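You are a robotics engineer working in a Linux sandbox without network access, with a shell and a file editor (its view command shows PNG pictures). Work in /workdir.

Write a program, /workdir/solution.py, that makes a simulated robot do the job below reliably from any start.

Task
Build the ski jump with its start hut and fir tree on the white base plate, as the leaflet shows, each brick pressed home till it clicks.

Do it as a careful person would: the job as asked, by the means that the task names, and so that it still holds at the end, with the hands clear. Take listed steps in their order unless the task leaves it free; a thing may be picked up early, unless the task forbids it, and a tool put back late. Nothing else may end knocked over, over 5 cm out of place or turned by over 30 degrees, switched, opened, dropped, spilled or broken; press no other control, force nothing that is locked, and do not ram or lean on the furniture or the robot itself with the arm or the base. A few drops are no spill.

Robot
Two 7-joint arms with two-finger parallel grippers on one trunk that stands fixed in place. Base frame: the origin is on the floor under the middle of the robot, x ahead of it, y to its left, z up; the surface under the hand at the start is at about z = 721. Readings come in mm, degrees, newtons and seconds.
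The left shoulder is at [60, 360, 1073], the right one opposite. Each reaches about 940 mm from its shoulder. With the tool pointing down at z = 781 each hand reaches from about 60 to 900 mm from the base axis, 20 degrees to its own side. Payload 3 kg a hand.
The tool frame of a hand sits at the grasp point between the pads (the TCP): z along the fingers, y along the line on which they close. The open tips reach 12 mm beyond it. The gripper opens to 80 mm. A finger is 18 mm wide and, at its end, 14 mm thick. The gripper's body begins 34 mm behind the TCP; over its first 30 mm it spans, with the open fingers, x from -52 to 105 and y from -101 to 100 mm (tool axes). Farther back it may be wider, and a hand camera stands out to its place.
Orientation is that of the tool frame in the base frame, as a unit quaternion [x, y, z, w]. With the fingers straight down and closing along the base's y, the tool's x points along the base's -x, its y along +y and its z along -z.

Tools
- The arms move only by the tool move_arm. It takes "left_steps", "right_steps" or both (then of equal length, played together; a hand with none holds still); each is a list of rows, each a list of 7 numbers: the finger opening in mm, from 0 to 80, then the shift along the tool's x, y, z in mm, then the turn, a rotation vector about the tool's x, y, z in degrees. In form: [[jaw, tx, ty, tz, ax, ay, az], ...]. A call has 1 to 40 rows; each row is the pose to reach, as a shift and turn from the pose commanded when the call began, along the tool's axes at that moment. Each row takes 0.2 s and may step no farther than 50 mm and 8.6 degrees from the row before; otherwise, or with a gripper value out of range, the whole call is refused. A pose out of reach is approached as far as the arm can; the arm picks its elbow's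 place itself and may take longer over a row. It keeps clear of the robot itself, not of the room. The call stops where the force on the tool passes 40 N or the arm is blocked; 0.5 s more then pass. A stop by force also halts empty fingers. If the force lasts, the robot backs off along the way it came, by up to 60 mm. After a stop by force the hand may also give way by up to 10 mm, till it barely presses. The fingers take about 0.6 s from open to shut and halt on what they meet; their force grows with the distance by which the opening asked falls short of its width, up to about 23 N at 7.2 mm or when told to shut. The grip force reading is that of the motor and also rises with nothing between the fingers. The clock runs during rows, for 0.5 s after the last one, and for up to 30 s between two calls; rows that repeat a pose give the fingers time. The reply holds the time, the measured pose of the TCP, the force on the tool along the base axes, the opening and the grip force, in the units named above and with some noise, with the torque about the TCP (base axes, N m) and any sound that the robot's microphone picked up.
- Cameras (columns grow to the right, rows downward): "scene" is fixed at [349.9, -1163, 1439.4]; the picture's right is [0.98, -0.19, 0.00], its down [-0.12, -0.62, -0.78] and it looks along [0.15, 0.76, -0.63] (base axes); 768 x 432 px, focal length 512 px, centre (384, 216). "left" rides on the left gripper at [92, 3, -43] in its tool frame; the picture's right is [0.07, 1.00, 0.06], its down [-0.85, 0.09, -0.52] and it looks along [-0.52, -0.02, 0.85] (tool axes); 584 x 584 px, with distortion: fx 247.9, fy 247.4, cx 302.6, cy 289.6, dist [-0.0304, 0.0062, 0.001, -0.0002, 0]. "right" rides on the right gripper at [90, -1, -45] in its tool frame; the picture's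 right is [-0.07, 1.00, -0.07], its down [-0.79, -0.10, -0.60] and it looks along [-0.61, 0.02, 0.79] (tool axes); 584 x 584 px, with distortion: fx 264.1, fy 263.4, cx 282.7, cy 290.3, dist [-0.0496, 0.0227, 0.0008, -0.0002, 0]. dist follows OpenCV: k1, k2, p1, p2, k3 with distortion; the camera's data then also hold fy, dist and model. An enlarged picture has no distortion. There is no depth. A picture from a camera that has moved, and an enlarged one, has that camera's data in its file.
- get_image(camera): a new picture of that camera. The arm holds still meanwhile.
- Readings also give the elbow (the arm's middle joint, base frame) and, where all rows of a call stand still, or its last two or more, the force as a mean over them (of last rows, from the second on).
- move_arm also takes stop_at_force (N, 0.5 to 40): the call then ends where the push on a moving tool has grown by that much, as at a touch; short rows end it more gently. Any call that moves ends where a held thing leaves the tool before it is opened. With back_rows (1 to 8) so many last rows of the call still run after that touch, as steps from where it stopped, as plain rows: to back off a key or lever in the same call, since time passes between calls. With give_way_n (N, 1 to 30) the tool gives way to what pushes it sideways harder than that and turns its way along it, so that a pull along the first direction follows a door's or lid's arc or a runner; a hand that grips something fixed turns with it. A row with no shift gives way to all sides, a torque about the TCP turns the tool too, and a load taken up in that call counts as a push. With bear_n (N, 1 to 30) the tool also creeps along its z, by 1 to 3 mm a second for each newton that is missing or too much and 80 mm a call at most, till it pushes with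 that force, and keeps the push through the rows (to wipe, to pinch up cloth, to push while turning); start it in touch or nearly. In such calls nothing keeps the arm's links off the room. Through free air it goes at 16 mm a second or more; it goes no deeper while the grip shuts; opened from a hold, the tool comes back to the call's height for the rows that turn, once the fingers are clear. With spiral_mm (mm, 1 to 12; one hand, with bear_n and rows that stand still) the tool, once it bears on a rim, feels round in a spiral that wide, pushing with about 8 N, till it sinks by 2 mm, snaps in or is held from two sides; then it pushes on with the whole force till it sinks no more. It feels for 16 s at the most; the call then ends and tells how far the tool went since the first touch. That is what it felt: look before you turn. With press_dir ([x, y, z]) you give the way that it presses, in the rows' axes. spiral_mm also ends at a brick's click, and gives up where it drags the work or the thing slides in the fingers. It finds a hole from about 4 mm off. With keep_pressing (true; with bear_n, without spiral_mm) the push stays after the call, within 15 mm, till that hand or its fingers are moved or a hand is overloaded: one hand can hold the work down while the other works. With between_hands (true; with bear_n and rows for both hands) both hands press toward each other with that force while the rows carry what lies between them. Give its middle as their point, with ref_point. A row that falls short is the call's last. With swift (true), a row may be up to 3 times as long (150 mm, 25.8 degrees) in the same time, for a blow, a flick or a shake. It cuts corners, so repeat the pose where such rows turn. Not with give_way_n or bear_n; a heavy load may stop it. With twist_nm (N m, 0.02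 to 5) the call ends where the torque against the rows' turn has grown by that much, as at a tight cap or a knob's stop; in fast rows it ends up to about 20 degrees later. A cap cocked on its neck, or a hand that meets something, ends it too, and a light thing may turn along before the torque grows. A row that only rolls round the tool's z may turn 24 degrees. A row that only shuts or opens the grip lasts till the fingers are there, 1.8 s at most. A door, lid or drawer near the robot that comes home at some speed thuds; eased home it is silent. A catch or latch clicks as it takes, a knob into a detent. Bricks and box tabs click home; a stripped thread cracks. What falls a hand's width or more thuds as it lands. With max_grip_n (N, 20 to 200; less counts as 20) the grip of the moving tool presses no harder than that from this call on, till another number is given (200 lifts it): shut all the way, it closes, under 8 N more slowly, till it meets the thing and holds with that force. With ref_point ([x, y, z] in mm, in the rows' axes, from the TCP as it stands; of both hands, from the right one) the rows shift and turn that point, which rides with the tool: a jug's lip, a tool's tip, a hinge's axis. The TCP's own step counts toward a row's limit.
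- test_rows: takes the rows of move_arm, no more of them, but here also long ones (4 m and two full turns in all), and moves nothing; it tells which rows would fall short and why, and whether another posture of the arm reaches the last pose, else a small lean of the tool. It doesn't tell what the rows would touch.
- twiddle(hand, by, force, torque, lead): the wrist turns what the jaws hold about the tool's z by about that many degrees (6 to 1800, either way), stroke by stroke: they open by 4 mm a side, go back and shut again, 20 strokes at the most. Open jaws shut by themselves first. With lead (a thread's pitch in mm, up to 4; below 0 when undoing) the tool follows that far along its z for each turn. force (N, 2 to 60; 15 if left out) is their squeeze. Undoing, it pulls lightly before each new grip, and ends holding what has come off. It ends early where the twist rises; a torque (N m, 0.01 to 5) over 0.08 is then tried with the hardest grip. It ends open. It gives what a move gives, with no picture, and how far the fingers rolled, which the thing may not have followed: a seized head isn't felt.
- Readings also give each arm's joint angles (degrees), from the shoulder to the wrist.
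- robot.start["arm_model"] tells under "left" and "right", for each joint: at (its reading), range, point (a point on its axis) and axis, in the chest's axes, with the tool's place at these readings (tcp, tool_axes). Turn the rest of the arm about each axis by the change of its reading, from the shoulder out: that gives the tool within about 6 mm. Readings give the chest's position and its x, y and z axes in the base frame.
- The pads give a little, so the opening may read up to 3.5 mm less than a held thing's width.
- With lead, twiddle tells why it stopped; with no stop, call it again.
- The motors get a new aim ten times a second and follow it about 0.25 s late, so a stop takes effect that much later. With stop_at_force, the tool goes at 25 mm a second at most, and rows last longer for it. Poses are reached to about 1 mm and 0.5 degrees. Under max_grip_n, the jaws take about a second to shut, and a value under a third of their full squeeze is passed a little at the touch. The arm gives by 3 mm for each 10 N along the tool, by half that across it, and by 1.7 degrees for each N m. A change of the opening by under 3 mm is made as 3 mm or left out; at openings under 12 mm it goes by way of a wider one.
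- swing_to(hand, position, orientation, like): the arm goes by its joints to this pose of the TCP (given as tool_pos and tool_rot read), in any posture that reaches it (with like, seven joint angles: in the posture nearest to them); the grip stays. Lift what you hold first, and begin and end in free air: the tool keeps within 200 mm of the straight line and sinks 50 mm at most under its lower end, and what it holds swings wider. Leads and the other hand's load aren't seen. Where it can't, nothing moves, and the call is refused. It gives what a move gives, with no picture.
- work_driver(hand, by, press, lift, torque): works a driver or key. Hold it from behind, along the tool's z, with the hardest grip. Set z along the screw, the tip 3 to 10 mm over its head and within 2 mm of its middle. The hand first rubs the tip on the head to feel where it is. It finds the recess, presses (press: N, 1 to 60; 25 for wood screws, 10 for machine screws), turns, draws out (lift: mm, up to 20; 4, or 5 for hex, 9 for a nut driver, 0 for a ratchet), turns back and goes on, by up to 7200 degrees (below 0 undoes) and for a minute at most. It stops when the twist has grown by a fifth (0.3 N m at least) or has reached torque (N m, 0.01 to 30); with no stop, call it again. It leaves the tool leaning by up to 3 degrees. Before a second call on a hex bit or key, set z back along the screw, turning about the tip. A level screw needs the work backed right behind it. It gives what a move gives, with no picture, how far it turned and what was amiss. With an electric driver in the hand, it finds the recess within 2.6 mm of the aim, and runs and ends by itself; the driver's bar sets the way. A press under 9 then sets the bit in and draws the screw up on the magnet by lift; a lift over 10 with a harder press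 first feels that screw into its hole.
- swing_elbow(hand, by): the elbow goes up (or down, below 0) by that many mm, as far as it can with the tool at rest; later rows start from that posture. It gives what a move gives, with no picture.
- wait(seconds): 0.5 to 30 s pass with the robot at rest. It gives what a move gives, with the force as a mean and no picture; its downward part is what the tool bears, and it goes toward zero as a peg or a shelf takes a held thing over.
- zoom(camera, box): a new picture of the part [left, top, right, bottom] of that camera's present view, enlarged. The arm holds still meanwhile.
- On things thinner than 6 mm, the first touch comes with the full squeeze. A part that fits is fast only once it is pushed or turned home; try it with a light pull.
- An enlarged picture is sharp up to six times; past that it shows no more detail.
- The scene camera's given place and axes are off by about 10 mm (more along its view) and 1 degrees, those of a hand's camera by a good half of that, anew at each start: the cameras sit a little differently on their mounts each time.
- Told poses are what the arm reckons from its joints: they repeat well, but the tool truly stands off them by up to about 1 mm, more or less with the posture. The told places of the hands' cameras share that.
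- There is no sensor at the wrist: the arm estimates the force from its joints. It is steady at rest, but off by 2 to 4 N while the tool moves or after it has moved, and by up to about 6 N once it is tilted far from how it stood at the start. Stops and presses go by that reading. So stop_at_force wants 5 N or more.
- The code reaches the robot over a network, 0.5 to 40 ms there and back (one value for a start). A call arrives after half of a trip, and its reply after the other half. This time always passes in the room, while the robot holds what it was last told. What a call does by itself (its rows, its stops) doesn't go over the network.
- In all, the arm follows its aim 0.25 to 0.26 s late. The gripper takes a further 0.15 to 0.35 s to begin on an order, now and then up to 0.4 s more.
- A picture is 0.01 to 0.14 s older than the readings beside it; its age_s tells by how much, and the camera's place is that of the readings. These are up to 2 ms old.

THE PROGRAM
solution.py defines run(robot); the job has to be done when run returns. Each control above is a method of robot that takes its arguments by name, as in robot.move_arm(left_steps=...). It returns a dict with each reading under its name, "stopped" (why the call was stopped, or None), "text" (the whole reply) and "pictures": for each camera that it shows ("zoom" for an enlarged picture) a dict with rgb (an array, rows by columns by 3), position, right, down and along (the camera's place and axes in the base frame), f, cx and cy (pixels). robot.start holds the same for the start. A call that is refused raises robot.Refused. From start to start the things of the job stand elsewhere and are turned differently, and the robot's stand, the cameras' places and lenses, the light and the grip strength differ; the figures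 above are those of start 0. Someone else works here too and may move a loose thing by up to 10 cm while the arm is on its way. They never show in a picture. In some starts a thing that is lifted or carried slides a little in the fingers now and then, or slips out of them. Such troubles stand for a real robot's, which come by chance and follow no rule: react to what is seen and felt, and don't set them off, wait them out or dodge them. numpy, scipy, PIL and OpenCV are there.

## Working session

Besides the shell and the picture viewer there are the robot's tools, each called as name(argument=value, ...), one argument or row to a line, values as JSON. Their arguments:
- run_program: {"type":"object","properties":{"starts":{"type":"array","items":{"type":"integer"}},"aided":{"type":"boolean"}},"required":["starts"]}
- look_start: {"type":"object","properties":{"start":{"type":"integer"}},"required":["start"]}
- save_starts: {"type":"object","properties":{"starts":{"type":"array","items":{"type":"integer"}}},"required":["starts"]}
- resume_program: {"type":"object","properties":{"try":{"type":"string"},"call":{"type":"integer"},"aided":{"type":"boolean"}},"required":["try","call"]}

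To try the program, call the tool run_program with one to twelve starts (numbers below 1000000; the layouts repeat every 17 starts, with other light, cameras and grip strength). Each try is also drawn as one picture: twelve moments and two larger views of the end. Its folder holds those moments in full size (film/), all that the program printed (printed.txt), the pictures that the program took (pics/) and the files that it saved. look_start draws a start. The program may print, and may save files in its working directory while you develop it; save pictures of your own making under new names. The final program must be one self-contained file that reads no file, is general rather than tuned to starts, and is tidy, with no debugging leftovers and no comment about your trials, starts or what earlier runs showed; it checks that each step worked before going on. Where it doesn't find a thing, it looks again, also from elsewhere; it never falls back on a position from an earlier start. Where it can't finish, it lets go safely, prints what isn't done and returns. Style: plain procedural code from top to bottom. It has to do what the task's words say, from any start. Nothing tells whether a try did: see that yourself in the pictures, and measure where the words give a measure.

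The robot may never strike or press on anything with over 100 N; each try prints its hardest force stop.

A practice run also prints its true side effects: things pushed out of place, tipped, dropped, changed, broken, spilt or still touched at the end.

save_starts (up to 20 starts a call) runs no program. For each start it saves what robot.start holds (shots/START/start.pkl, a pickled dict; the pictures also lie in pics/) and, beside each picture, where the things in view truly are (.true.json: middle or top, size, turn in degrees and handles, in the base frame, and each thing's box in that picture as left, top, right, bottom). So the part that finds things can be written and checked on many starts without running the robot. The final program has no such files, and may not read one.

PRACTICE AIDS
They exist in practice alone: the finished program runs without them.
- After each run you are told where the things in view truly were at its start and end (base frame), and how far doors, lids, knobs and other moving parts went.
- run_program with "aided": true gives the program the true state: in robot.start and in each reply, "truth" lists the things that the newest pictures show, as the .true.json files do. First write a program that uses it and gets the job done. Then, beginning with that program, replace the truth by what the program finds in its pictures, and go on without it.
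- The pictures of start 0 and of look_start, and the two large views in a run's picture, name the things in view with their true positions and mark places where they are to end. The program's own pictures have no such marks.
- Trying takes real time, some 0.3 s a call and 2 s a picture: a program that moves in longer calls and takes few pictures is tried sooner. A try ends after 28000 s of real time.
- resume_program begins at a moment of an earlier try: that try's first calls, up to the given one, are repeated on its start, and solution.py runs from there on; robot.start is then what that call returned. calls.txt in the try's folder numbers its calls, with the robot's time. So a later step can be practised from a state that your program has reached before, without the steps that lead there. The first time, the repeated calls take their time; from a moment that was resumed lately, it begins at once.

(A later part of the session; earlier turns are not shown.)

```bash
cd /workdir && cat src/p3.py src/p4.py
```

```text
# ---------------------------------------------------------------- the hand and its way

def hand_pose(position, side, tilt=0):
    """Fingers down, the camera toward the heading `side`; a tilt above 0 raises the camera."""
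    return level(*position, side) @ motion([0, 0, 0, 180, 0, 0]) @ motion([0, 0, 0, 0, tilt, 0])


def side_of(T):
    return heading(T[:, 1]) + 90


def easy_side(place):
    """The camera's heading at which the wrist's last joint is in the middle of its range."""
    return heading(place - SHOULDER) + 225


def twist_of(T):
    return wrap(side_of(T) - easy_side(T[:3, 3]))


def strain_of(T):
    """0 for an easy pose of the hand, up to 1 at the end of the arm's reach or twist."""
    out, axis = T[:3, 3] - SHOULDER, T[:3, 2]
    stretch = norm(out - 207 * axis - 88 * unit(out - (out @ axis) * axis))
    return max(0, (stretch - 685) / 30, (abs(twist_of(T)) - 125) / 35)


def measured(reply, hand="right"):
    return pose(reply[hand + "_tool_pos"], Rotation.from_quat(reply[hand + "_tool_rot"]).as_matrix())


def miss_of(job, T):
    """How far the hand is off the pose T, along and about the base axes."""
    return np.r_[job["tool"][:3, 3] - T[:3, 3], vec(job["tool"] @ inv(T))[3:]]


def hand_shape(jaw, margin=2):
    """What the hand hides from its own camera."""
    outline = [[0, jaw / 2 + y + margin * np.sign(y - 1), z + margin]
               for y, z in ((0, TIP), (14, TIP), (28, -25), (28, -36), (0, -36))]
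    fingers = [prism(np.array(outline) * [1, way, 1], X, -9 - margin, 9 + margin, 50)[1] for way in (1, -1)]
    return dict(solids=[*fingers, box([-26, -104, -100], [26, 104, -31])])


def lattice(xs, ys, zs):
    return np.array(np.meshgrid(xs, ys, zs)).reshape(3, -1).T


def hand_points(job, jaw, held=None):
    """Points all over the hand, its camera, the wrist and a held piece, in the tool's frame."""
    finger = lattice(np.linspace(-9, 9, 5), np.linspace(0, 14, 4), np.linspace(-34, TIP, 8))
    finger[:, 1] = jaw / 2 + finger[:, 1] * np.interp(finger[:, 2], [-25, TIP], [26 / 14, 1])
    body = lattice(np.linspace(-24, 24, 5), np.linspace(-102, 102, 19), [-34])
    camera = apply(job["mount"], lattice([-15, 0, 15], [-15, 0, 15], [-35, -20, -5]))
    back = lattice([-53, -38], [-30, -10, 10, 30], [-48, -66, -85])
    wrist = [radius * circle(24) - Z * height for radius, height in ((50, 95), (95, 125), (95, 200))]
    points = [finger, finger * [1, -1, 1], body, body * [1.5, 1, 2.5], camera, back, *wrist]
    return np.vstack(points + ([shell(held, 0)] if held else []))


def clearance(points, T, parts, margin):
    """The least height of the hand's points, at the pose T, over the widened parts."""
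    points = apply(T, points)
    return (points[:, 2] - skyline(points, parts, margin)).min()


def model_parts(job):
    return [(shape, job["plate"] @ at) for shape, at in job["model"]]


def fixtures(job):
    return job["easel"] + model_parts(job)


def obstacles(job, spare=None):
    return fixtures(job) + parts_of(piece for piece in job["loose"] if piece is not spare)


def rows_for(start, poses, jaw, stride, turn=7.5):
    rows, last = [], start
    for T in poses:
        change = np.r_[T[:3, 3] - last[:3, 3], vec(T @ inv(last))[3:]]
        n = int(max(norm(change[:3]) / stride, norm(change[3:]) / turn) * 0.999) + 1
        rows += [[float(jaw), *vec(inv(start) @ nudged(last, change * (k + 1) / n)).tolist()] for k in range(n)]
        last = T
    return rows


def take_note(job, reply):
    """Keeps the readings, the clicks, and the place where a held piece was lost."""
    before = job["tool"]
    job.update(reply=reply, tool=measured(reply), force=np.array(reply["right_wrist_force"]))
    job["clicked"] |= "click" in reply.get("heard", "")
    if "heard" in reply: print("   heard", reply["heard"])  #D
    slipped = "left the tool" in (reply["stopped"] or "")
    if job["held"] and (slipped or reply["right_opening"] < job["held"]["width"] - 5):
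        job["trail"].append((job["held"]["kind"], (job["tool"] if slipped else before)[:3, 3]))
        print("   LOST", reply["clock"], job["trail"][-1], slipped, reply["right_opening"])  #D
        job["held"] = None


def move(job, poses, jaw=None, stride=40, hold=0, **options):
    """Moves the right hand straight through the poses; False if it was stopped or lost what it held."""
    job["jaw"] = job["jaw"] if jaw is None else min(jaw, 80)
    rows, held = rows_for(job["aim"], poses, job["jaw"], stride), job["held"]
    path = [job["aim"] @ motion(row[1:]) for row in rows + rows[-1:] * hold]
    for leg in (path[k:k + 40] for k in range(0, len(path), 40)):
        take_note(job, job["robot"].move_arm(right_steps=rows_for(job["aim"], leg, job["jaw"], 49, 8.5), **options))
        if job["reply"]["stopped"]:
            print("   STOP", job["reply"]["clock"], job["reply"]["stopped"], job["tool"][:3, 3], job["force"])  #D
            line = [job["aim"] @ motion(row[1:]) for row in rows_for(job["aim"], leg, 0, 0.3, 0.1)]
            nearest = min(line, key=lambda T: norm(miss_of(job, T)))
            job["aim"] = nearest if "row's line" in job["reply"]["text"] else job["tool"]
            return False
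        job["aim"] = leg[-1]
    return job["held"] is held


def route(job, goal, jaw):
    """Poses that lead up, over everything on the table, and down to the goal, within the wrist's range."""
    ends = job["aim"], goal
    sides = [easy_side(T[:3, 3]) + twist_of(T) for T in ends]
    leans = [vec(inv(hand_pose(T[:3, 3], side)) @ T) for T, side in zip(ends, sides)]
    shift = goal[:3, 3] - ends[0][:3, 3]
    n = int(max(norm(shift) / 39, np.hypot(sides[1] - sides[0], norm(leans[1] - leans[0])) / 7.3)) + 1
    path = [hand_pose(ends[0][:3, 3] + t * shift, sides[0] + t * (sides[1] - sides[0]))
            @ motion(leans[0] + t * (leans[1] - leans[0])) for t in np.linspace(0, 1, n + 1)]
    points = np.vstack([hand_points(job, jaw, job["held"]), hand_points(job, job["reply"]["right_opening"])])
    tall = fixtures(job) + parts_of(piece for piece in job["loose"] if piece["fallen"])
    floors = [T[2, 3] + max(10 - clearance(points, T, tall, 10), job["table"] + 52 - apply(T, points)[:, 2].min())
              for T in path]
    floors = ndimage.maximum_filter(floors, 5)
    floors = np.minimum(np.maximum.accumulate(floors), np.maximum.accumulate(floors[::-1])[::-1])
    return [raised(T, max(0, floor - T[2, 3])) for T, floor in zip(path, floors)] + [goal]


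def can_reach(job, goal):
    path = route(job, goal, 40)
    rows = rows_for(job["aim"], path[:-2:2] + path[-2:], job["jaw"], 400, 60)
    return "right hand would fall short" not in job["robot"].test_rows(right_steps=rows)


def travel(job, goal, jaw=None):
    """Takes the hand to the goal through free air; False if it didn't get there."""
    path = route(job, goal, job["reply"]["right_opening"] if jaw is None else jaw)
    if path[0][2, 3] > job["tool"][2, 3] + 5 and not move(job, path[:1], stride=25):
        return False
    moved = move(job, path[1:], jaw, hold=2)
    print("     at", job["tool"][:3, 3].round(), "off", miss_of(job, goal).round(1), "tw", round(twist_of(goal)), np.round(job["reply"]["right_joint angles"]))  #D
    if norm(miss_of(job, goal)) > 3:
        job["aim"] = job["tool"]
    return moved and norm(miss_of(job, goal)) < 8


def right_elbow(job):
    """Brings the elbow back up, high over the table, if it has wandered to the side."""
    if abs(job["reply"]["right_joint angles"][2]) > 55:
        high = hand_pose(SHOULDER + [600, 0, 20], 225)
        travel(job, high)
        try:
            reply = job["robot"].swing_to(hand="right", position=high[:3, 3].tolist(), like=[0, 15, 0, 100, 0, 65, -45],
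                                          orientation=Rotation.from_matrix(high[:3, :3]).as_quat().tolist())
        except job["robot"].Refused:
            print("   swing refused")  #D
            return
        take_note(job, reply)
        job["aim"] = job["tool"]
        print("   swung", reply["right_joint angles"])  #D


def face(job, target, side, tilt=0, across=0):
    """Takes the camera to where it looks down at the target from the heading `side`."""
    T = hand_pose([0, 0, 0], side, tilt)
    T[:3, 3] = target - apply(T @ job["mount"] @ job["fix"], [across, -45, 215])
    rise = 20 - clearance(hand_points(job, 80, job["held"]), T, obstacles(job), 20)
    travel(job, raised(T, max(0, rise)), None if job["held"] else 80)


def look(job, points=None, margin=2):
    """An undistorted picture from the hand, enlarged on the points."""
    size = job["lens"]["rgb"].shape[0]
    middle, half = np.full(2, size / 2), size / 2
    if points is not None:
        uv = np.clip(pixels(dict(job["lens"], cam=job["tool"] @ job["mount"] @ job["fix"]), points), 0, size)
        half = np.clip(0.52 * np.ptp(uv, axis=0).max(), size / 12, size / 2)
        middle = np.clip((uv.min(0) + uv.max(0)) / 2, half, size - half)
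    frame = np.clip(np.r_[middle - half, middle + half], 0, size).round().tolist()
    reply = job["robot"].zoom(camera="right", box=frame)
    view = make_view(reply["pictures"]["zoom"])
    view["truth"] = reply.get("truth")  #D
    view["tool"] = view["told"] @ inv(job["mount"])
    view["screens"] = [(hand_shape(job["reply"]["right_opening"] + 2, margin), view["tool"])]
    view["cam"] = view["told"] @ job["fix"]
    return view


# ---------------------------------------------------------------- finding things

CARD_UP = np.array([0, 0.5, 0.866])
CARD_FOOT = 5.5 * Z
CARD = dict(edges=prism([CARD_FOOT + across * X + up * CARD_UP for across, up in
                         ((-210, 0), (210, 0), (210, 300), (-210, 300))], np.cross(X, CARD_UP), -0.1, 0, 6)[0], solids=[])
EASEL = dict(solids=[prism([[0, -12, 0], [0, 175, 0], [0, 175, 272], [0, 145, 272]], X, -220, 220, 500)[1]],
             size=np.array([440, 350, 272]))


def paper_in(view):
    """How white each place in the picture is, from 0 to 1, with print and stud holes left out."""
    lit = cv2.morphologyEx(cv2.GaussianBlur(view["rgb"].astype(np.float32), (0, 0), 1), cv2.MORPH_CLOSE, np.ones((9, 9)))
    return np.clip((lit.min(2) / (lit.max(2) + 1) - 0.66) / 0.12, 0, 1) * np.clip((lit.min(2) - 80) / 50, 0, 1)


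def plate_guesses(view, height):
    """Places where the view shows a bright patch of the plate's size, the best first."""
    grid = square(np.r_[SHOULDER[:2] + [500, 0], height], 600, 5)
    uv = pixels(view, grid)
    bright = sample(view["rgb"].min(2).astype(np.float32) * paper_in(view), uv)
    merit = (ndimage.uniform_filter(bright, 22) - ndimage.uniform_filter(bright, 50)) * framed(view, uv)
    peaks = (merit == ndimage.maximum_filter(merit, 30)) & (merit > 10)
    return grid[peaks][np.argsort(-merit[peaks])[:4]]


def find_plate(job):
    """Looks over the table from several high places till the bare plate is seen."""
    for x, y, side in ((420, -380, 195), (380, -200, 215), (450, -520, 170), (600, -350, 180)):
        travel(job, hand_pose([x, y, SHOULDER[2]], side), 80)
        for guess in plate_guesses(look(job), job["table"] + 10):
            T = find_lattice(look(job, guess + 160 * circle(8)), guess)
            if T is not None:
                job.update(plate=level(*T[:3, 3], heading(T[:, 0])), table=T[2, 3], model=alone("base plate"))
                return True
    return False


def card_in(job, view):
    """The leaflet's pose behind the plate, as a white sheet with the table round its foot, and a score."""
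    paper = cv2.GaussianBlur(paper_in(view), (0, 0), 3) - 0.5
    inner = [a * X + b * CARD_UP for a in np.linspace(-195, 195, 7) for b in np.linspace(20, 285, 5)]
    outer = [a * X - 15 * CARD_UP for a in np.linspace(-195, 195, 7)]
    outer += [a * X + b * CARD_UP for a in (-230, 230) for b in (0, 30, 80, 130)]
    weights = np.r_[np.full(len(inner), 1 / len(inner)), np.full(len(outer), -1 / len(outer))]
    grid, guesses = square(job["plate"][:3, 3], 500, 12).reshape(-1, 3), []
    for yaw in range(-180, 180, 3):
        back = level(yaw=yaw)[:3, 1]
        feet = grid[(unit(grid * [1, 1, 0]) @ back > 0.1) & ((grid - job["plate"][:3, 3]) @ back > 40)]
        if len(feet):
            uv = pixels(view, feet[:, None] + apply(level(yaw=yaw), inner + outer))
            merit = (sample(paper, uv) * framed(view, uv)) @ weights
            guesses.append((merit.max(), level(*feet[merit.argmax()], yaw)))
    guesses = sorted(guesses, key=lambda guess: -guess[0])[:4]
    fits = [fit([view], [(CARD, np.eye(4))], T @ level(x, y), UPRIGHT, (12, 8, 5, 3, 2))[:2]
            for _, T in guesses for x in (-15, 0, 15) for y in (-8, 4)]
    return max(fits, key=lambda result: result[1])


def find_leaflet(job):
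    """Finds the leaflet's stand, to keep clear of it and to build the model the way round that it shows."""
    middle = job["plate"][:3, 3]
    best = None, 0
    for turn in (35, 0, 65):
        side = heading(middle - SHOULDER) + 180 + turn
        travel(job, hand_pose(np.r_[apply(level(*middle, side), 170 * X)[:2], SHOULDER[2]], side, -20), 80)
        best = max(best, card_in(job, look(job)), key=lambda result: result[1])
        print("leaflet", vec(best[0]) if best[1] else None, best[1])  #D
        if best[1] > 0.5:
            break
    if best[1] < 0.2:
        return False
    job["easel"] = [(EASEL, best[0])]
    if len(job["model"]) == 1 and best[0][:, 1] @ job["plate"][:, 1] < 0:
        job["plate"] = job["plate"] @ level(yaw=180)
    return True


def calibrate(job):
    """Finds where the camera truly sits on the hand, from views of the plate that must all agree."""
    sights, mounts = [], []
    x = np.r_[np.zeros(6), job["plate"][:3, 3], heading(job["plate"][:, 0])]

    def disagreement(x):
        errors = [vec(inv(level(*x[6:])) @ told @ motion(x[:6]) @ seen) * [1, 1, 1, 3, 3, 3] for told, seen in sights]
        return np.concatenate([*errors, 0.03 * x[:3], 0.3 * x[3:6]])

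    stations = [(180, 0, 0), (270, 0, -50), (270, -20, 0), (270, 25, 0), (270, 0, 50), (350, 0, 0),
                (320, 15, 20), (230, -15, 0), (200, 20, -20)]
    for side, tilt, across in stations:
        face(job, job["plate"][:3, 3], heading(job["plate"][:, 0]) + side, tilt, across)
        view = look(job, apply(job["plate"], lattice([-115, 115], [-85, 85], [10])))
        mounts.append(vec(inv(job["tool"] @ job["mount"]) @ view["told"]))
        T = find_lattice(view, job["plate"][:3, 3] + 10 * Z)
        print("cal", None if T is None else vec(T))  #D
        if T is not None:
            T = T @ level(yaw=0 if T[:, 0] @ job["plate"][:, 0] > 0 else 180)
            sights.append((view["told"], inv(view["cam"]) @ T))
            x = least_squares(disagreement, x, loss="soft_l1", f_scale=0.5).x
            job.update(fix=motion(x[:6]), plate=level(*x[6:]), table=x[8])
            if (abs(disagreement(x)[:-6]).reshape(-1, 6).max(1) < 1.5).sum() >= 6:
                job["mount"] = job["mount"] @ motion(np.mean(mounts, axis=0))
                print("calibrated", x, abs(disagreement(x)[:-6]).reshape(-1, 6).max(1), np.std(mounts, axis=0))  #D
                return True
    return False


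def parts_left(job):
    return [step[:2] for step in STEPS[len(job["model"][1:]):]]


def scan(job, view, centre, half):
    """Brings the list of loose pieces up to date with what the view shows near the centre."""
    fixed = job["easel"] + [(shape, raised(T, 1)) for shape, T in model_parts(job)]
    view = dict(view, screens=view["screens"] + fixed)
    for old in list(job["loose"]):
        if on_show(view, old, [piece for piece in job["loose"] if piece is not old]):
            if fit([view], alone(old["kind"]), old["T"], UPRIGHT)[1] < 0.42:
                print("   gone", old["kind"], old["T"][:2, 3])  #D
                forget(job, old)
    for new in detect(view, np.r_[centre[:2], job["table"]], half + 40, parts_left(job)):
        rivals = [old for old in job["loose"] if overlap(new, old)]
        twins = [old for old in rivals if old["kind"] == new["kind"] and norm(old["T"] - new["T"], axis=0)[3] < 6]
        if twins:
            old, yaw = twins[0], heading(twins[0]["T"][:, 0])
            yaw += wrap(heading(new["T"][:, 0]) - yaw, SHAPES[new["kind"]]["period"])
            old.update(T=level(*new["T"][:3, 3], yaw), weight=max(old["weight"], new["weight"]))
            old["tints"].append(new["tint"])
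        elif all(new["weight"] > old["weight"] for old in rivals) and skyline(shell(new, -4), fixed, 0).max() < 0:
            for old in rivals:
                forget(job, old)
            job["loose"].append(dict(new, tints=[new["tint"]], fallen=False))
            print("   new", new["kind"], vec(new["T"])[[0, 1, 5]].round(), round(new["score"], 2), round(np.angle(new["tint"], 1)), round(abs(new["tint"]), 2), [old["kind"] for old in rivals])  #D


def forget(job, piece):
    job["loose"] = [other for other in job["loose"] if other is not piece]
    job["trail"].append((piece["kind"], piece["T"][:3, 3]))


def matches(job, colour, kind):
    """The loose pieces that are of this colour, when all of their kind share out the colours still needed."""
    colours = [c for c, k in parts_left(job) if k == kind]
    pieces = [piece for piece in job["loose"] if piece["kind"] == kind]
    gaps = np.array([[colour_gap(np.mean(piece["tints"]), c) - 0.001 * piece["weight"] for piece in pieces]
                     for c in colours])
    return [pieces[k] for i, k in zip(*linear_sum_assignment(gaps)) if colours[i] == colour and gaps[i, k] < 0.2]


def missing(job, kinds):
    left = [part for part in parts_left(job) if part[1] in kinds]
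    return [part for part in sorted(set(left)) if len(matches(job, *part)) < left.count(part)]


def sunk_in(piece, parts, slack):
    points = shell(piece, 0)
    return (depth_in(points + unit(middle_of(piece) - points) * min(slack, 8), parts) > 0).mean() > slack / 30


def rests(job, piece, slack):
    """Whether the piece touches the table or other things, within the slack, and isn't sunk in the model."""
    points = shell(piece, 0)
    under = job["table"] - points[:, 2].min()
    touches = max(under, depth_in(points, obstacles(job)).max()) > -slack
    return under < slack and touches and not sunk_in(piece, fixtures(job), slack)


def fallen_in(job, views, centre, half, part, tips, hints=()):
    """Readings of a piece near the centre that lies on any face, leans or lies on other things; the best first."""
    colour, kind = part
    shape, centre, found = SHAPES[kind], np.r_[centre[:2], job["table"]], []
    top = max(skyline(centre[None], model_parts(job), half)[0] - job["table"], TALL)
    turns = [motion([0, 0, 0, tip, 0, 0]) @ level(z=-shape["size"][2] / 2, yaw=yaw)
             for tip in tips for yaw in range(0, shape["period"] if tip % 180 else 1, 90)]
    stances = [(kind, raised(T, height - apply(T, shape["edges"][:, :3])[:, 2].min()))
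               for T in turns for height in np.arange(2, top + 10, 16)]
    for view in views:
        guesses = (guess for guess in propose(view, centre, half, stances, 0.25, 2 + half // 25)
                   if colour_gap(tint_of(view, guess), colour) < 0.25 and rests(job, guess, 14))
        for guess in [*hints, *islice(guesses, 25 + half // 3)]:
            T = fit([view], alone(kind), guess["T"], ANY, (3, 2, 1.2), fixtures(job), trust=0.05)[0]
            T, score, n = fit(views, alone(kind), T, ANY, (5, 3, 2, 1.2, 0.8, 0.6), fixtures(job))
            piece = dict(kind=kind, T=T, score=score, weight=n * (score - 0.4) / len(views), fallen=True)
            piece["tints"] = [tint_of(view, piece)]
            if score > 0.45 and colour_gap(piece["tints"][0], colour) < 0.25 and rests(job, piece, 9 / len(views)):
                if all(piece["weight"] > 1.3 * other["weight"] for other in rivals_of(job, piece)):
                    found.append(piece)
    return ranked(found)


def rivals_of(job, piece):
    return [other for other in job["loose"] if sunk_in(piece, parts_of([other]), 3) or sunk_in(other, parts_of([piece]), 3)]


def examine(job, hint, part):
    """Looks from three sides at what may be a fallen piece, and lists it if the views agree."""
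    place, views = middle_of(hint), []
    for twist in (-115, 0, 115):
        face(job, place, easy_side(place) + twist, -5)
        views.append(look(job, place + 75 * circle(8)))
    dump(job, views=views, hint=hint, part=part)  #D
    found = fallen_in(job, views, place, 30, part, range(0, 181, 15), [hint])
    if found: print("   fallen", middle_of(found[0]).round(), found[0]["T"][:3, 2], round(found[0]["score"], 2), round(found[0]["weight"]))  #D
    if not found or found[0]["score"] < 0.5:
        return False
    for other in rivals_of(job, found[0]):
        forget(job, other)
    job["loose"].append(found[0])
    return True


def find_fallen(job, view, centre, part):
    hints = fallen_in(job, [view], centre, 150, part, range(0, 181, 30))
    for _ in range(3):
        if hints: print("   hint", part, middle_of(hints[0]).round(), hints[0]["T"][:3, 2], round(hints[0]["score"], 2), round(hints[0]["weight"]), len(hints))  #D
        if not hints or examine(job, hints[0], part):
            return
        hints = [hint for hint in hints if norm(middle_of(hint) - middle_of(hints[0])) > 25]


def search(job, kinds, views):
    """Looks down on the table, from the likely places outward, till no piece of these kinds is missing."""
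    grid = square(np.r_[job["plate"][:2, 3], job["table"]], 800, 20)
    spots = grid.reshape(-1, 3)
    unseen = 1.0 * (abs(norm(spots[:, :2] - SHOULDER[:2], axis=1) - 590) < 380) * (spots[:, 0] > 150)
    unseen[skyline(spots, job["easel"], 0) > 0] = 0
    last = [(200, place) for kind, place in job["trail"] if kind in kinds][-1:]
    for count in range(views):
        if not missing(job, kinds):
            return
        places = [job["plate"][:3, 3], *(piece["T"][:3, 3] for piece in job["loose"]), *(at for _, at in job["trail"])]
        likely = unseen * sum(odds * np.exp(-(norm((spots - place)[:, :2], axis=1) / 130) ** 2)
                              for odds, place in last + [(1, place) for place in places])
        spot = spots[ndimage.uniform_filter(likely.reshape(grid.shape[:2]), 11).argmax()]
        out = (spot - SHOULDER) * [1, 1, 0]
        stand = SHOULDER * [1, 1, 0] + unit(out) * np.clip(norm(out) - 50, 320, 740) + Z * (job["table"] + 320)
        travel(job, hand_pose(stand, easy_side(spot) - 45 + 25 * (count % 3)), 80)
        view = look(job, spot + 175 * circle(8))
        print("search", spot)  #D
        scan(job, view, spot, 170)
        if len(kinds) == 1:
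            for part in missing(job, kinds):
                dump(job, view=view, spot=spot, part=part)  #D
                find_fallen(job, view, spot, part)
        covered = framed(view, pixels(view, spots[:, None] + 45 * circle(4) + 15 * Z)).all(1)
        unseen[covered & (abs(spots - spot).max(1) < 190)] *= 0.03
        unseen[abs(spots - spot).max(1) < 110] *= 0.5


def locate_model(job, view, screens=()):
    """The pose of the plate, with what is built on it, as this view shows it; None if it isn't there."""
    for reaches in ((2, 1.2, 0.8), (6, 4, 3, 2, 1.2, 0.8)):
        T = fit([view], job["model"], job["plate"], (0, 1, 2, 5), reaches, screens)[0]
        T, score, n = fit([view], job["model"], T, ANY, (0.8, 0.5, 0.4), screens)
        one_stud_off = max(fit([view], job["model"], T @ level(*shift), UPRIGHT, [0.4], screens)[1]
                           for shift in PITCH * circle(4))
        print("   model", vec(inv(job["plate"]) @ T), round(score, 2), round(one_stud_off, 2), n)  #D
        if score > max(0.5, one_stud_off):
            job["plate"] = level(*T[:3, 3], heading(T[:, 0]))
            return T
    return None


def find_model(job):
    """Looks for the plate from higher up, as it may have been moved; False if it isn't found."""
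    last = job["plate"]
    for twist in (0, -70, 70):
        face(job, last[:3, 3] + 110 * Z, easy_side(last[:3, 3]) + twist, 10)
        view = look(job, last[:3, 3] + 210 * circle(8))
        fits = [fit([view], job["model"], guess["T"] @ level(yaw=0 if guess["T"][:, 0] @ last[:, 0] > 0 else 180), UPRIGHT)
                for guess in propose(view, last[:3, 3], 130, [("base plate", np.eye(4))], 0.05, 12)]
        T, score, _ = max(fits + [(last, 0, 0)], key=lambda result: result[1])
        print("   refound", vec(inv(last) @ T), round(score, 2))  #D
        if score > 0.5:
            job["plate"] = T
            return True
    return False
```

```bash
cd /workdir && cat src/p5.py src/p6.py
```

```text
# ---------------------------------------------------------------- taking a piece

def seat_of(step):
    """A step's piece as it is to sit, in the plate's frame."""
    _, _, i, j, plates, yaw = step
    return level(PITCH * (i - 6), PITCH * (j - 4), FLAT * (plates + 1), yaw)


def building_grips(job, step, spare):
    """The grips with which a piece can be set in: (cost, tool in the piece's frame, width)."""
    shape, seat = SHAPES[step[1]], job["plate"] @ seat_of(step)
    height, grips = shape["size"][2], []
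    tips = [2.8] if shape["form"] == "tile" else [1.4] if height < TALL else [(0.36 if shape["form"] == "slope" else 0.44) * height, 0.62 * height]
    for side in (0, 90, 180, 270):
        width = shape["size"][0 if side % 180 else 1]
        if width < 20 or (shape["form"] == "slope" and side % 180):
            continue
        cam = raised(seat, 26) @ hand_pose([0, 0, TIP + tips[0]], side) @ job["mount"] @ job["fix"]
        seen = seen_edges(model_parts(job), cam[:3, 3])[:, :3]
        seen = seen[framed(job["lens"], pixels(dict(job["lens"], cam=cam), seen))]
        for tip in tips:
            for shift in (0, 4, -4):
                G = level(yaw=side) @ hand_pose([shift, 0, TIP + tip], 0)
                points = np.vstack([hand_points(job, width), hand_points(job, width + 8)])
                slack = STUD_H - tip + 0.5 if shape["form"] == "tile" else -1
                if clearance(points, seat @ G, obstacles(job, spare), 2) > -slack and strain_of(seat @ G) < 1:
                    cost = 1500 / (len(seen) + 1) + strain_of(seat @ G) + abs(shift) / 4 + (tip - tips[0]) / 4
                    grips.append((cost + width / 100, G, width))
    return grips


def room_for(job, piece, T, width, span):
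    """A safe opening for the hand at T round this piece, and a cost for how tight it is; None if there is none."""
    things = obstacles(job, piece)
    if clearance(hand_points(job, width), T, things, 1) > 0.5:
        for spare, margin, cost in ((14, 5, 0), (10, 2.5, 0.3), (6, 1.5, 0.8)):
            if span + spare <= 80 and clearance(hand_points(job, span + spare), T, things, margin) > margin / 2:
                return span + spare, cost
    return None


def direct_grasps(job, piece, at, grips):
    """Ways to take the piece, lying at the pose `at`, in one of the building grips."""
    grasps = []
    for turn in range(0, 360, SHAPES[piece["kind"]]["period"]):
        for cost, G, width in grips:
            T = at @ level(yaw=turn) @ G
            room = strain_of(T) < 1 and room_for(job, piece, T, width, width)
            if room:
                cost += room[1] + strain_of(T) + abs(twist_of(T) - 60) / 400
                grasps.append(dict(piece=piece, G=level(yaw=turn) @ G, held=inv(G), width=width, jaw=room[0], cost=cost))
    return grasps


def release_pose(job, held):
    """The hand's pose over a surface at z = 0 in which the held piece is let go most upright, and its cost."""
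    tilts = np.arange(-65, 90)
    ups = np.c_[np.sin(np.radians(tilts)), 0 * tilts, -np.cos(np.radians(tilts))]
    foot = (shell(held, 0) @ ups.T).min(0)
    fall = np.maximum(foot + 1 - (hand_points(job, 40) @ ups.T).min(0), 0)
    lean = np.degrees(np.arccos(np.clip(ups @ held["T"][:3, 2], -1, 1)))
    size = SHAPES[held["kind"]]["size"]
    tipping = heading([size[abs(held["T"][1, :2]).argmin()], size[2]])
    falls_back = lean > (83 + tipping if tipping > 15 else 75)
    cost = lean / 57 + fall / 10 + 10 * falls_back + abs(tilts) / 1000
    return hand_pose([0, 0, (fall - foot)[cost.argmin()]], 0, tilts[cost.argmin()]), cost.min()


def rough_grasps(job, piece):
    """Ways to get hold of a piece however it lies, also aslant and askew; first those that best stand it up."""
    shape, at, middle = SHAPES[piece["kind"]], piece["T"], middle_of(piece)
    if shape["form"] == "round" and abs(at[2, 2]) < 0.98:
        at = at @ level(yaw=heading(at[2]))
    points, hand, grasps = shell(piece, 0), hand_points(job, 40), []
    body = [(dict(shape, solids=shape["solids"][:1]), piece["T"])]
    for k, way in product(range(3), (1, -1)):
        across = way * at[:3, k]
        if abs(across[2]) > 0.5:
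            continue
        ahead = unit(np.cross(across, Z))
        frame = pose(middle, np.c_[ahead, across, np.cross(ahead, across)])
        length, width, _ = np.ptp(apply(inv(frame), points), axis=0)
        end = max(length / 2 - 9, 5)
        for tilt, shift, rise in product((0, 15, 25, 35, 45, -12, -20, -27), (0, end, -end), (1.5, 7, 13, 20, 35)):
            T = frame @ hand_pose([shift, 0, 0], 0, tilt) @ level(z=-8)
            tip = apply(T, lattice([-9, 9], [0], [TIP]))[:, 2].min()
            T[:3, 3] += frame[:3, 2] * (max(points[:, 2].min(), job["table"]) + rise - tip) / frame[2, 2]
            pads = [lattice([-8, -4, 0, 4, 8], [y], np.linspace(-4, 11, 6)) for y in (width / 2 - 1, 1 - width / 2)]
            touch = min((depth_in(apply(T, pad), body) > 0).mean() for pad in pads)
            held = dict(piece, T=inv(T) @ piece["T"])
            if touch < 0.09 or apply(T, hand)[:, 2].min() < job["table"] + 1 or shell(held, 0)[:, 2].min() < -30:
                continue
            cost = 4 * release_pose(job, held)[1] + abs(tilt) / 40 + abs(shift) / 30 + width / 100 - touch
            cost += shape["form"] == "slope" and k != 1
            for skew in (0, 15, -15, 30, -30):
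                turned = frame @ level(shift, yaw=skew) @ level(-shift) @ inv(frame) @ T
                span = width / np.cos(np.radians(skew)) + 30 * np.tan(np.radians(abs(skew)))
                if strain_of(turned) < 1:
                    grasps.append(dict(piece=piece, G=inv(piece["T"]) @ turned, held=held["T"], width=width, jaw=span,
                                       cost=cost + strain_of(turned) + abs(skew) / 15))
    rooms = ((grasp, room_for(job, piece, piece["T"] @ grasp["G"], grasp["width"], grasp["jaw"]))
             for grasp in cheapest(grasps))
    return cheapest(islice((dict(grasp, jaw=room[0], cost=grasp["cost"] + room[1]) for grasp, room in rooms if room), 40))


def cheapest(grasps):
    return sorted(grasps, key=lambda grasp: grasp["cost"])


def first_reachable(job, grasps):
    return next((grasp for grasp in grasps[:40] if can_reach(job, grasp["piece"]["T"] @ grasp["G"])), None)


def let_go(job, lift=0):
    """Takes the load off the hand, opens it a little and lifts it off."""
    job["held"] = None
    move(job, [raised(job["tool"], lift)])
    print("   unload", job["force"])  #D
    move(job, [job["aim"]], job["reply"]["right_opening"] + 9, hold=1)
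    move(job, [raised(job["aim"], 30)], stride=15)


def look_closely(job, piece):
    """Measures the piece under the hand anew; False if it is gone or doesn't lie on the face that was thought."""
    kind, before = piece["kind"], piece["T"]
    view = look(job, middle_of(piece) + 75 * circle(8))
    scan(job, view, before[:3, 3], 75)
    free = ANY if piece["fallen"] else (0, 1, 2, 5)
    at, score, _ = fit([view], alone(kind), piece["T"], free, screens=obstacles(job, piece), trust=0.7)
    overturned = at @ motion([0, 0, SHAPES[kind]["size"][2], 180, 0, 0])
    doubt = fit([view], alone(kind), overturned, UPRIGHT, [0.6], obstacles(job, piece))[1]
    print("   seen", vec(inv(before) @ at), round(score, 2), round(doubt, 2))  #D
    if score > (0.45 if piece["fallen"] else max(0.62, doubt)):
        piece["T"] = at
        return True
    forget(job, piece)
    if score > 0.45:
        colour = min((c for c, k in parts_left(job) if k == kind), key=lambda c: colour_gap(np.mean(piece["tints"]), c), default="")
        examine(job, piece, (colour, kind))
    return False


def take(job, grasp):
    """Grips the piece and lifts it; False if it has moved or isn't held."""
    piece, before = grasp["piece"], grasp["piece"]["T"]
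    T, points = before @ grasp["G"], hand_points(job, grasp["jaw"])
    up = unit(Z - T[2, 1] * T[:3, 1])
    back = max(job["table"] + 56, shell(piece, 0)[:, 2].max() + 13) - apply(T, TIP * Z)[2] + 9 * abs(T[2, 0])
    print("  take", piece["kind"], vec(before), "twist", round(twist_of(T)), "cost", round(grasp["cost"], 2), "jaw", round(grasp["jaw"]), "up", T[2, :3])  #D
    if not travel(job, level(*up * back) @ T, grasp["jaw"]) or not look_closely(job, piece):
        return False
    T = piece["T"] @ grasp["G"]
    if norm(vec(inv(before) @ piece["T"])) > 8 or clearance(points, T, obstacles(job, piece), 0.5) < 0:
        return False
    way = [level(*up * height) @ T for height in (back - 4, 3, 1, 0)]
    if not move(job, way, stride=5, hold=1, stop_at_force=8):
        move(job, way[:1])
        return False
    print("   down", vec(inv(T) @ job["tool"]), job["force"])  #D
    shut = move(job, [T], 0, hold=1)
    print("   shut", job["reply"]["right_opening"], job["reply"]["right_grasp_force"], job["force"])  #D
    forget(job, piece)
    if not shut or abs(job["reply"]["right_opening"] - grasp["width"]) > 5:
        move(job, [job["aim"]], grasp["jaw"], hold=1)
        move(job, way[:1], stride=15)
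        return False
    short = vec(inv(job["tool"]) @ T)
    job["held"] = dict(piece, T=level(short[0], 0, short[2]) @ grasp["held"], width=grasp["width"])
    return move(job, [level(*up * 8) @ T, way[0]], stride=25)


def free_spots(job, near):
    """Open places on the table, among the things that were seen on it; the best first."""
    spots = square(np.r_[job["plate"][:2, 3], job["table"]], 500, 15).reshape(-1, 3)
    spots = spots[[cv2.pointPolygonTest(job["ground"], (spot[0], spot[1]), True) > 15 for spot in spots]]
    spots = spots[abs(norm(spots[:, :2] - SHOULDER[:2], axis=1) - 550) < 190]
    room = sum(skyline(spots, obstacles(job), margin) < 0 for margin in range(20, 75, 5))
    merit, best = room - norm(spots - near, axis=1) / 150, []
    for k in np.argsort(-merit):
        if room[k] and len(best) < 10 and all(norm(spots[k] - other) > 35 for other in best):
            best.append(spots[k])
    return best


def put_down(job, grips=()):
    """Stands the held piece on an open place, if possible so that it can be taken in one of the grips."""
    held = job["held"]
    points = hand_points(job, job["reply"]["right_opening"] + 10, held)
    release, best = release_pose(job, held)[0], dict(cost=np.inf)
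    for spot in free_spots(job, job["tool"][:3, 3]):
        choices = []
        for yaw in range(0, 360, 30):
            T = level(*spot, yaw) @ release
            at = level(*(T @ held["T"])[:2, 3], spot[2], heading((T @ held["T"])[:, 0]))
            if strain_of(T) < 0.8 and clearance(points, T, obstacles(job), 6) > 3:
                onward = min([grasp["cost"] for grasp in direct_grasps(job, held, at, grips)] + [9])
                inward = max(0, unit(SHOULDER - spot)[:2] @ T[:2, 2])
                choices.append(dict(T=T, at=at, cost=onward + 10 * inward + abs(twist_of(T) - twist_of(job["tool"])) / 500))
        best = next((way for way in cheapest(choices) if way["cost"] < best["cost"] and can_reach(job, way["T"])), best)
        if best["cost"] < min([grip[0] for grip in grips] + [9]) + 1:
            break
    if "T" not in best or not travel(job, raised(best["T"], 52)):
        print("   no put down", best)  #D
        return
    T, at = best["T"], best["at"]
    print("  put down", vec(at), "up", (T @ held["T"])[2, 2].round(2), T[2, :3])  #D
    view = look(job, at[:3, 3] + 75 * circle(8))
    view["screens"].append((SHAPES[held["kind"]], view["tool"] @ held["T"]))
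    scan(job, view, at[:3, 3], 60)
    if clearance(points, T, obstacles(job), 3) > 0:
        move(job, [raised(T, height) for height in (8, 6, 4, 2.5, 1.5, 0.5)], stride=5, stop_at_force=6)
        if job["held"] and miss_of(job, T)[2] < 10:
            let_go(job)
            job["trail"].append((held["kind"], at[:3, 3]))
            if (T @ held["T"])[2, 2] > 0.96:
                job["loose"].append(dict(held, T=at, fallen=False))


def fetch(job, step):
    """Gets the step's piece into the hand in a building grip, or does one thing that leads there."""
    pieces = matches(job, *step[:2])
    pieces = [piece for piece in pieces if piece["fallen"]] or pieces
    grips = building_grips(job, step, pieces[0] if pieces[0]["fallen"] else None)
    grasp = first_reachable(job, cheapest(grasp for piece in pieces if piece["T"][2, 2] > 0.995
                                          for grasp in direct_grasps(job, piece, piece["T"], grips)))
    if grasp:
        return take(job, grasp)
    crowded = pieces[0]["T"] if grips else job["plate"] @ seat_of(step)
    for piece in sorted(job["loose"], key=lambda other: norm((other["T"] - crowded)[:2, 3])):
        grasp = norm((piece["T"] - crowded)[:2, 3]) < 130 and first_reachable(job, rough_grasps(job, piece))
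        if grasp:
            if take(job, grasp):
                put_down(job, grips if piece is pieces[0] else ())
            break
    return False


# ---------------------------------------------------------------- setting a piece in

def plate_outline(job):
    return apply(job["plate"], lattice([-100, 0, 100], [-68, 0, 68], [10]))


def find_in_hand(job):
    """Measures how the piece lies in the fingers; False if it isn't seen there."""
    held = job["held"]
    view = look(job, apply(job["tool"], np.vstack([shell(held, 7) + rise * Z for rise in (-5, 5)])), margin=-0.5)
    fits = []
    for slide in ([0, 0, 0], [0, 5, 0], [5, 0, 0], [-5, 0, 0], [0, 2, 12], [0, 2, -12], [0, -4, 0]):
        guess = view["tool"] @ motion([slide[0], 0, slide[1], 0, slide[2], 0]) @ held["T"]
        guess = fit([view], alone(held["kind"]), guess, ANY, (3, 2, 1.2, 0.8))[0]
        fits.append(fit([view], alone(held["kind"]), guess, ANY, (0.8, 0.5, 0.4)))
        if fits[-1][1] > 0.65:
            break
    T, score, _ = max(fits, key=lambda result: result[1])
    if held["kind"] == "tile" and apart(T, view["tool"] @ held["T"]) < 3.5:
        print("   free", vec(inv(view["tool"] @ held["T"]) @ T), round(score, 2))  #D
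        T, score, _ = fit([view], alone("tile"), view["tool"] @ held["T"], ANY, (2, 1.2, 0.8, 0.5, 0.4), trust=1)
    print("   in hand", vec(inv(view["tool"] @ held["T"]) @ T), round(score, 2), len(fits))  #D
    if score > 0.4:
        held["T"] = inv(view["tool"]) @ T
    return score > 0.4


def engage(job, target):
    """Dabs the held piece onto its studs till it sinks onto them instead of resting on their tops."""
    held = job["held"]
    aim = T = target @ inv(held["T"])
    for _ in range(3):
        aim = nudged(aim, -0.5 * miss_of(job, T) * [1, 1, 0, 1, 1, 1])
        move(job, [raised(aim, height) for height in (5.5, 5.5, 4.5, 3.5, 2.2, 0.8)])
        print("    dab", miss_of(job, T), job["force"], "aim", aim[:2, 3] - T[:2, 3])  #D
        if job["held"] and (job["clicked"] or miss_of(job, T)[2] < 3.6):
            return True
        if not job["held"] or not find_in_hand(job):
            return False
        if apart(target, T @ held["T"]) > 1.3:
            off = miss_of(job, target @ inv(held["T"]))
            return norm(off[:2]) < 1.5 and off[2] < 3.6
    return False


def press(job, T, rest, most):
    """Pushes down toward T, free of side load, till a click or that much more force than at rest."""
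    most = min(most, 35 - rest[2])
    while not job["clicked"] and not job["reply"]["stopped"]:
        load = job["force"] - rest
        if load[2] > most - 1 or job["aim"][2, 3] < T[2, 3] - 13:
            break
        move(job, [level(*load[:2] / 8, -min(1.8, (most + 1 - load[2]) / 3)) @ job["aim"]])
        print("    press", round(job["aim"][2, 3] - T[2, 3], 1), miss_of(job, T), job["force"] - rest)  #D


def set_in(job, step):
    """Brings the held piece over its studs and presses it on. Tells whether it was left there."""
    shape, held, seat = SHAPES[step[1]], job["held"], seat_of(step)
    studs = round(np.prod(shape["size"][:2]) / PITCH ** 2)
    around = apply(seat, circle(4) * (shape["size"] / 2 + 3))
    beside = skyline(around, job["model"], 0) > seat[2, 3] + STUD_H + 1
    away = -2 * beside @ circle(4)
    for offset in [0 * X, 0 * X, 0 * X, *(0.7 * circle(4))]:
        hover = raised(job["plate"] @ seat @ inv(held["T"]), 28)
        near = norm(miss_of(job, hover)[:2]) < 5
        if not (move(job, [hover], stride=12, hold=2) if near else travel(job, hover)):
            return False
        view = look(job, np.vstack([plate_outline(job), apply(job["plate"], around)]))
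        plate = locate_model(job, view, [(shape, view["tool"] @ held["T"])])
        if plate is None:
            if find_model(job) and job["held"]:
                continue
            return False
        if not find_in_hand(job):
            return False
        target = plate @ level(*offset) @ seat
        T = target @ inv(held["T"])
        slack = clearance(hand_points(job, job["reply"]["right_opening"] + 2), T, model_parts(job), 0)
        print("   slack", round(slack, 1), "side", round(wrap(side_of(inv(plate) @ T))), "twist", round(twist_of(T)), job["reply"]["right_joint angles"])  #D
        if slack < -2.2 or T[2, 2] > -0.96:
            return False
        way = [target @ level(*shift) @ inv(held["T"]) for shift in (away + 26 * Z, away + 7 * Z, 5.8 * Z)]
        job["clicked"] = False
        arrived = move(job, way, stride=5, hold=2, stop_at_force=9)
        print("    steer", miss_of(job, T), job["force"])  #D
        rest = job["force"]
        if arrived and engage(job, target):
            T = target @ inv(held["T"])
            press(job, T, rest, min(4 + 5 * studs, job["reply"]["right_grasp_force"] + 1))
            if job["clicked"] or miss_of(job, T)[2] < 3.6:
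                let_go(job, max(0, 1 - slack - miss_of(job, T)[2]))
                return True
        if not job["held"] or not move(job, [job["tool"], raised(job["tool"], 3)]):
            return False
    return False


def press_home(job, step):
    """Presses on a piece's top with the shut fingers. Tells whether it clicked or is felt to be all the way down."""
    shape, seat = SHAPES[step[1]], job["plate"] @ seat_of(step)
    points, choices = hand_points(job, 0), []
    middle = shape["studs"].mean(0) if len(shape["studs"]) else shape["size"] * Z
    for side in (0, 90, 180, 270):
        for shift in (0, 3, -3):
            T = seat @ level(*middle, side) @ hand_pose([shift, 0, TIP], 0)
            if strain_of(T) < 1 and clearance(points, T, obstacles(job), 1) > 0.5:
                choices.append((abs(shift) + abs(twist_of(T) - twist_of(job["tool"])) / 90, T))
    if not choices:
        return False
    T = min(choices, key=lambda choice: choice[0])[1]
    if not travel(job, raised(T, 25), 0):
        return False
    move(job, [raised(T, 5)], stride=5, hold=1, stop_at_force=8)
    press(job, T, job["force"], 34)
    home = job["clicked"] or abs(miss_of(job, T)[2] + 0.5) < 1.5
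    move(job, [job["tool"], raised(job["tool"], 25)], stride=15)
    move(job, [job["aim"]], 60, hold=1)
    return home


def seated(job, step):
    """How a piece stands off its seat, as (x, y, z) of its worst corner; None if it isn't seen there."""
    shape, seat = SHAPES[step[1]], seat_of(step)
    corners = lattice([-0.5, 0.5], [-0.5, 0.5], [0, 1]) * shape["size"]
    view = look(job, np.vstack([plate_outline(job), apply(job["plate"] @ seat, 1.3 * corners)]))
    plate = locate_model(job, view, [(shape, job["plate"] @ seat)])
    if plate is None:
        return None
    T, score, _ = max((fit([view], alone(step[1]), plate @ raised(seat, rise), ANY, (1.5, 1, 0.6, 0.5), model_parts(job))
                       for rise in (0.3, 3)), key=lambda result: result[1])
    print("   seated", vec(inv(plate @ seat) @ T), round(score, 2))  #D
    return abs(apply(inv(plate @ seat) @ T, corners) - corners).max(0) if score > 0.4 else None


def make_fast(job, step):
    """Checks that the piece sits in its place, and presses on it till it is home."""
    home = job["clicked"]
    for _ in range(4):
        off = seated(job, step)
        if off is None or off.max() > 6:
            place = apply(job["plate"], seat_of(step)[:3, 3])
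            face(job, place, side_of(job["tool"]) - 60 * np.sign(twist_of(job["tool"])))
        elif home:
            return True
        else:
            home = press_home(job, step)
    job["trail"].append((step[1], apply(job["plate"], seat_of(step)[:3, 3])))
    return False


def build_step(job, step):
    """Finds the step's piece and builds it in, starting over where something goes wrong."""
    for _ in range(14):
        if job["held"]:
            put_down(job)
            continue
        if missing(job, [step[1]]):
            find_model(job)
            search(job, [step[1]], 16)
        if not matches(job, *step[:2]):
            return False
        right_elbow(job)
        if fetch(job, step) and set_in(job, step) and make_fast(job, step):
            job["model"].append((SHAPES[step[1]], seat_of(step)))
            return True
    return False


def build(job):
    left = measured(job["reply"], "left")
    park = [raised(left, max(0, SHOULDER[2] - left[2, 3])), hand_pose([400, -SHOULDER[1], SHOULDER[2]], 180)]
    job["robot"].move_arm(left_steps=rows_for(left, park, 80, 45))

    if not any(find_plate(job) and find_leaflet(job) and calibrate(job) and find_leaflet(job) for _ in range(3)):
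        print("The base plate or the leaflet wasn't found.")
        return
    search(job, KINDS, 24)
    print("missing", missing(job, KINDS), len(job["loose"]), job["reply"]["clock"])  #D
    seen = [piece["T"][:3, 3] for piece in job["loose"]] + [*plate_outline(job), job["easel"][0][1][:3, 3]]
    job["ground"] = cv2.convexHull(np.float32(seen)[:, :2].copy())

    for step in STEPS:
        print("STEP", step, job["reply"]["clock"]); dump(job)  #D
        if not build_step(job, step):
            return


def run(robot):
    start = robot.start
    job = dict(robot=robot, reply=start, tool=measured(start), aim=measured(start), jaw=80, held=None, clicked=False,
               lens=start["pictures"]["right"], fix=np.eye(4), table=ROUGH_TABLE, model=[], easel=[], loose=[], trail=[])
    job["mount"] = inv(job["tool"]) @ told_camera(job["lens"])
    try:
        build(job)
    except robot.Refused as refusal:
        print("A call was refused:", refusal)

    if job["held"]:
        put_down(job)
    if job["held"]:
        move(job, [raised(job["tool"], job["table"] - job["tool"][2, 3])], stride=5, stop_at_force=6)
        let_go(job)
    move(job, [raised(job["tool"], max(0, job["table"] + 300 - job["tool"][2, 3]))], hold=2)
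    if len(job["model"]) > len(STEPS):
        print("The ski jump, the start hut and the fir tree are built.")
    else:
        print("Not built in:", ", ".join(" ".join(part) for part in parts_left(job)))
```

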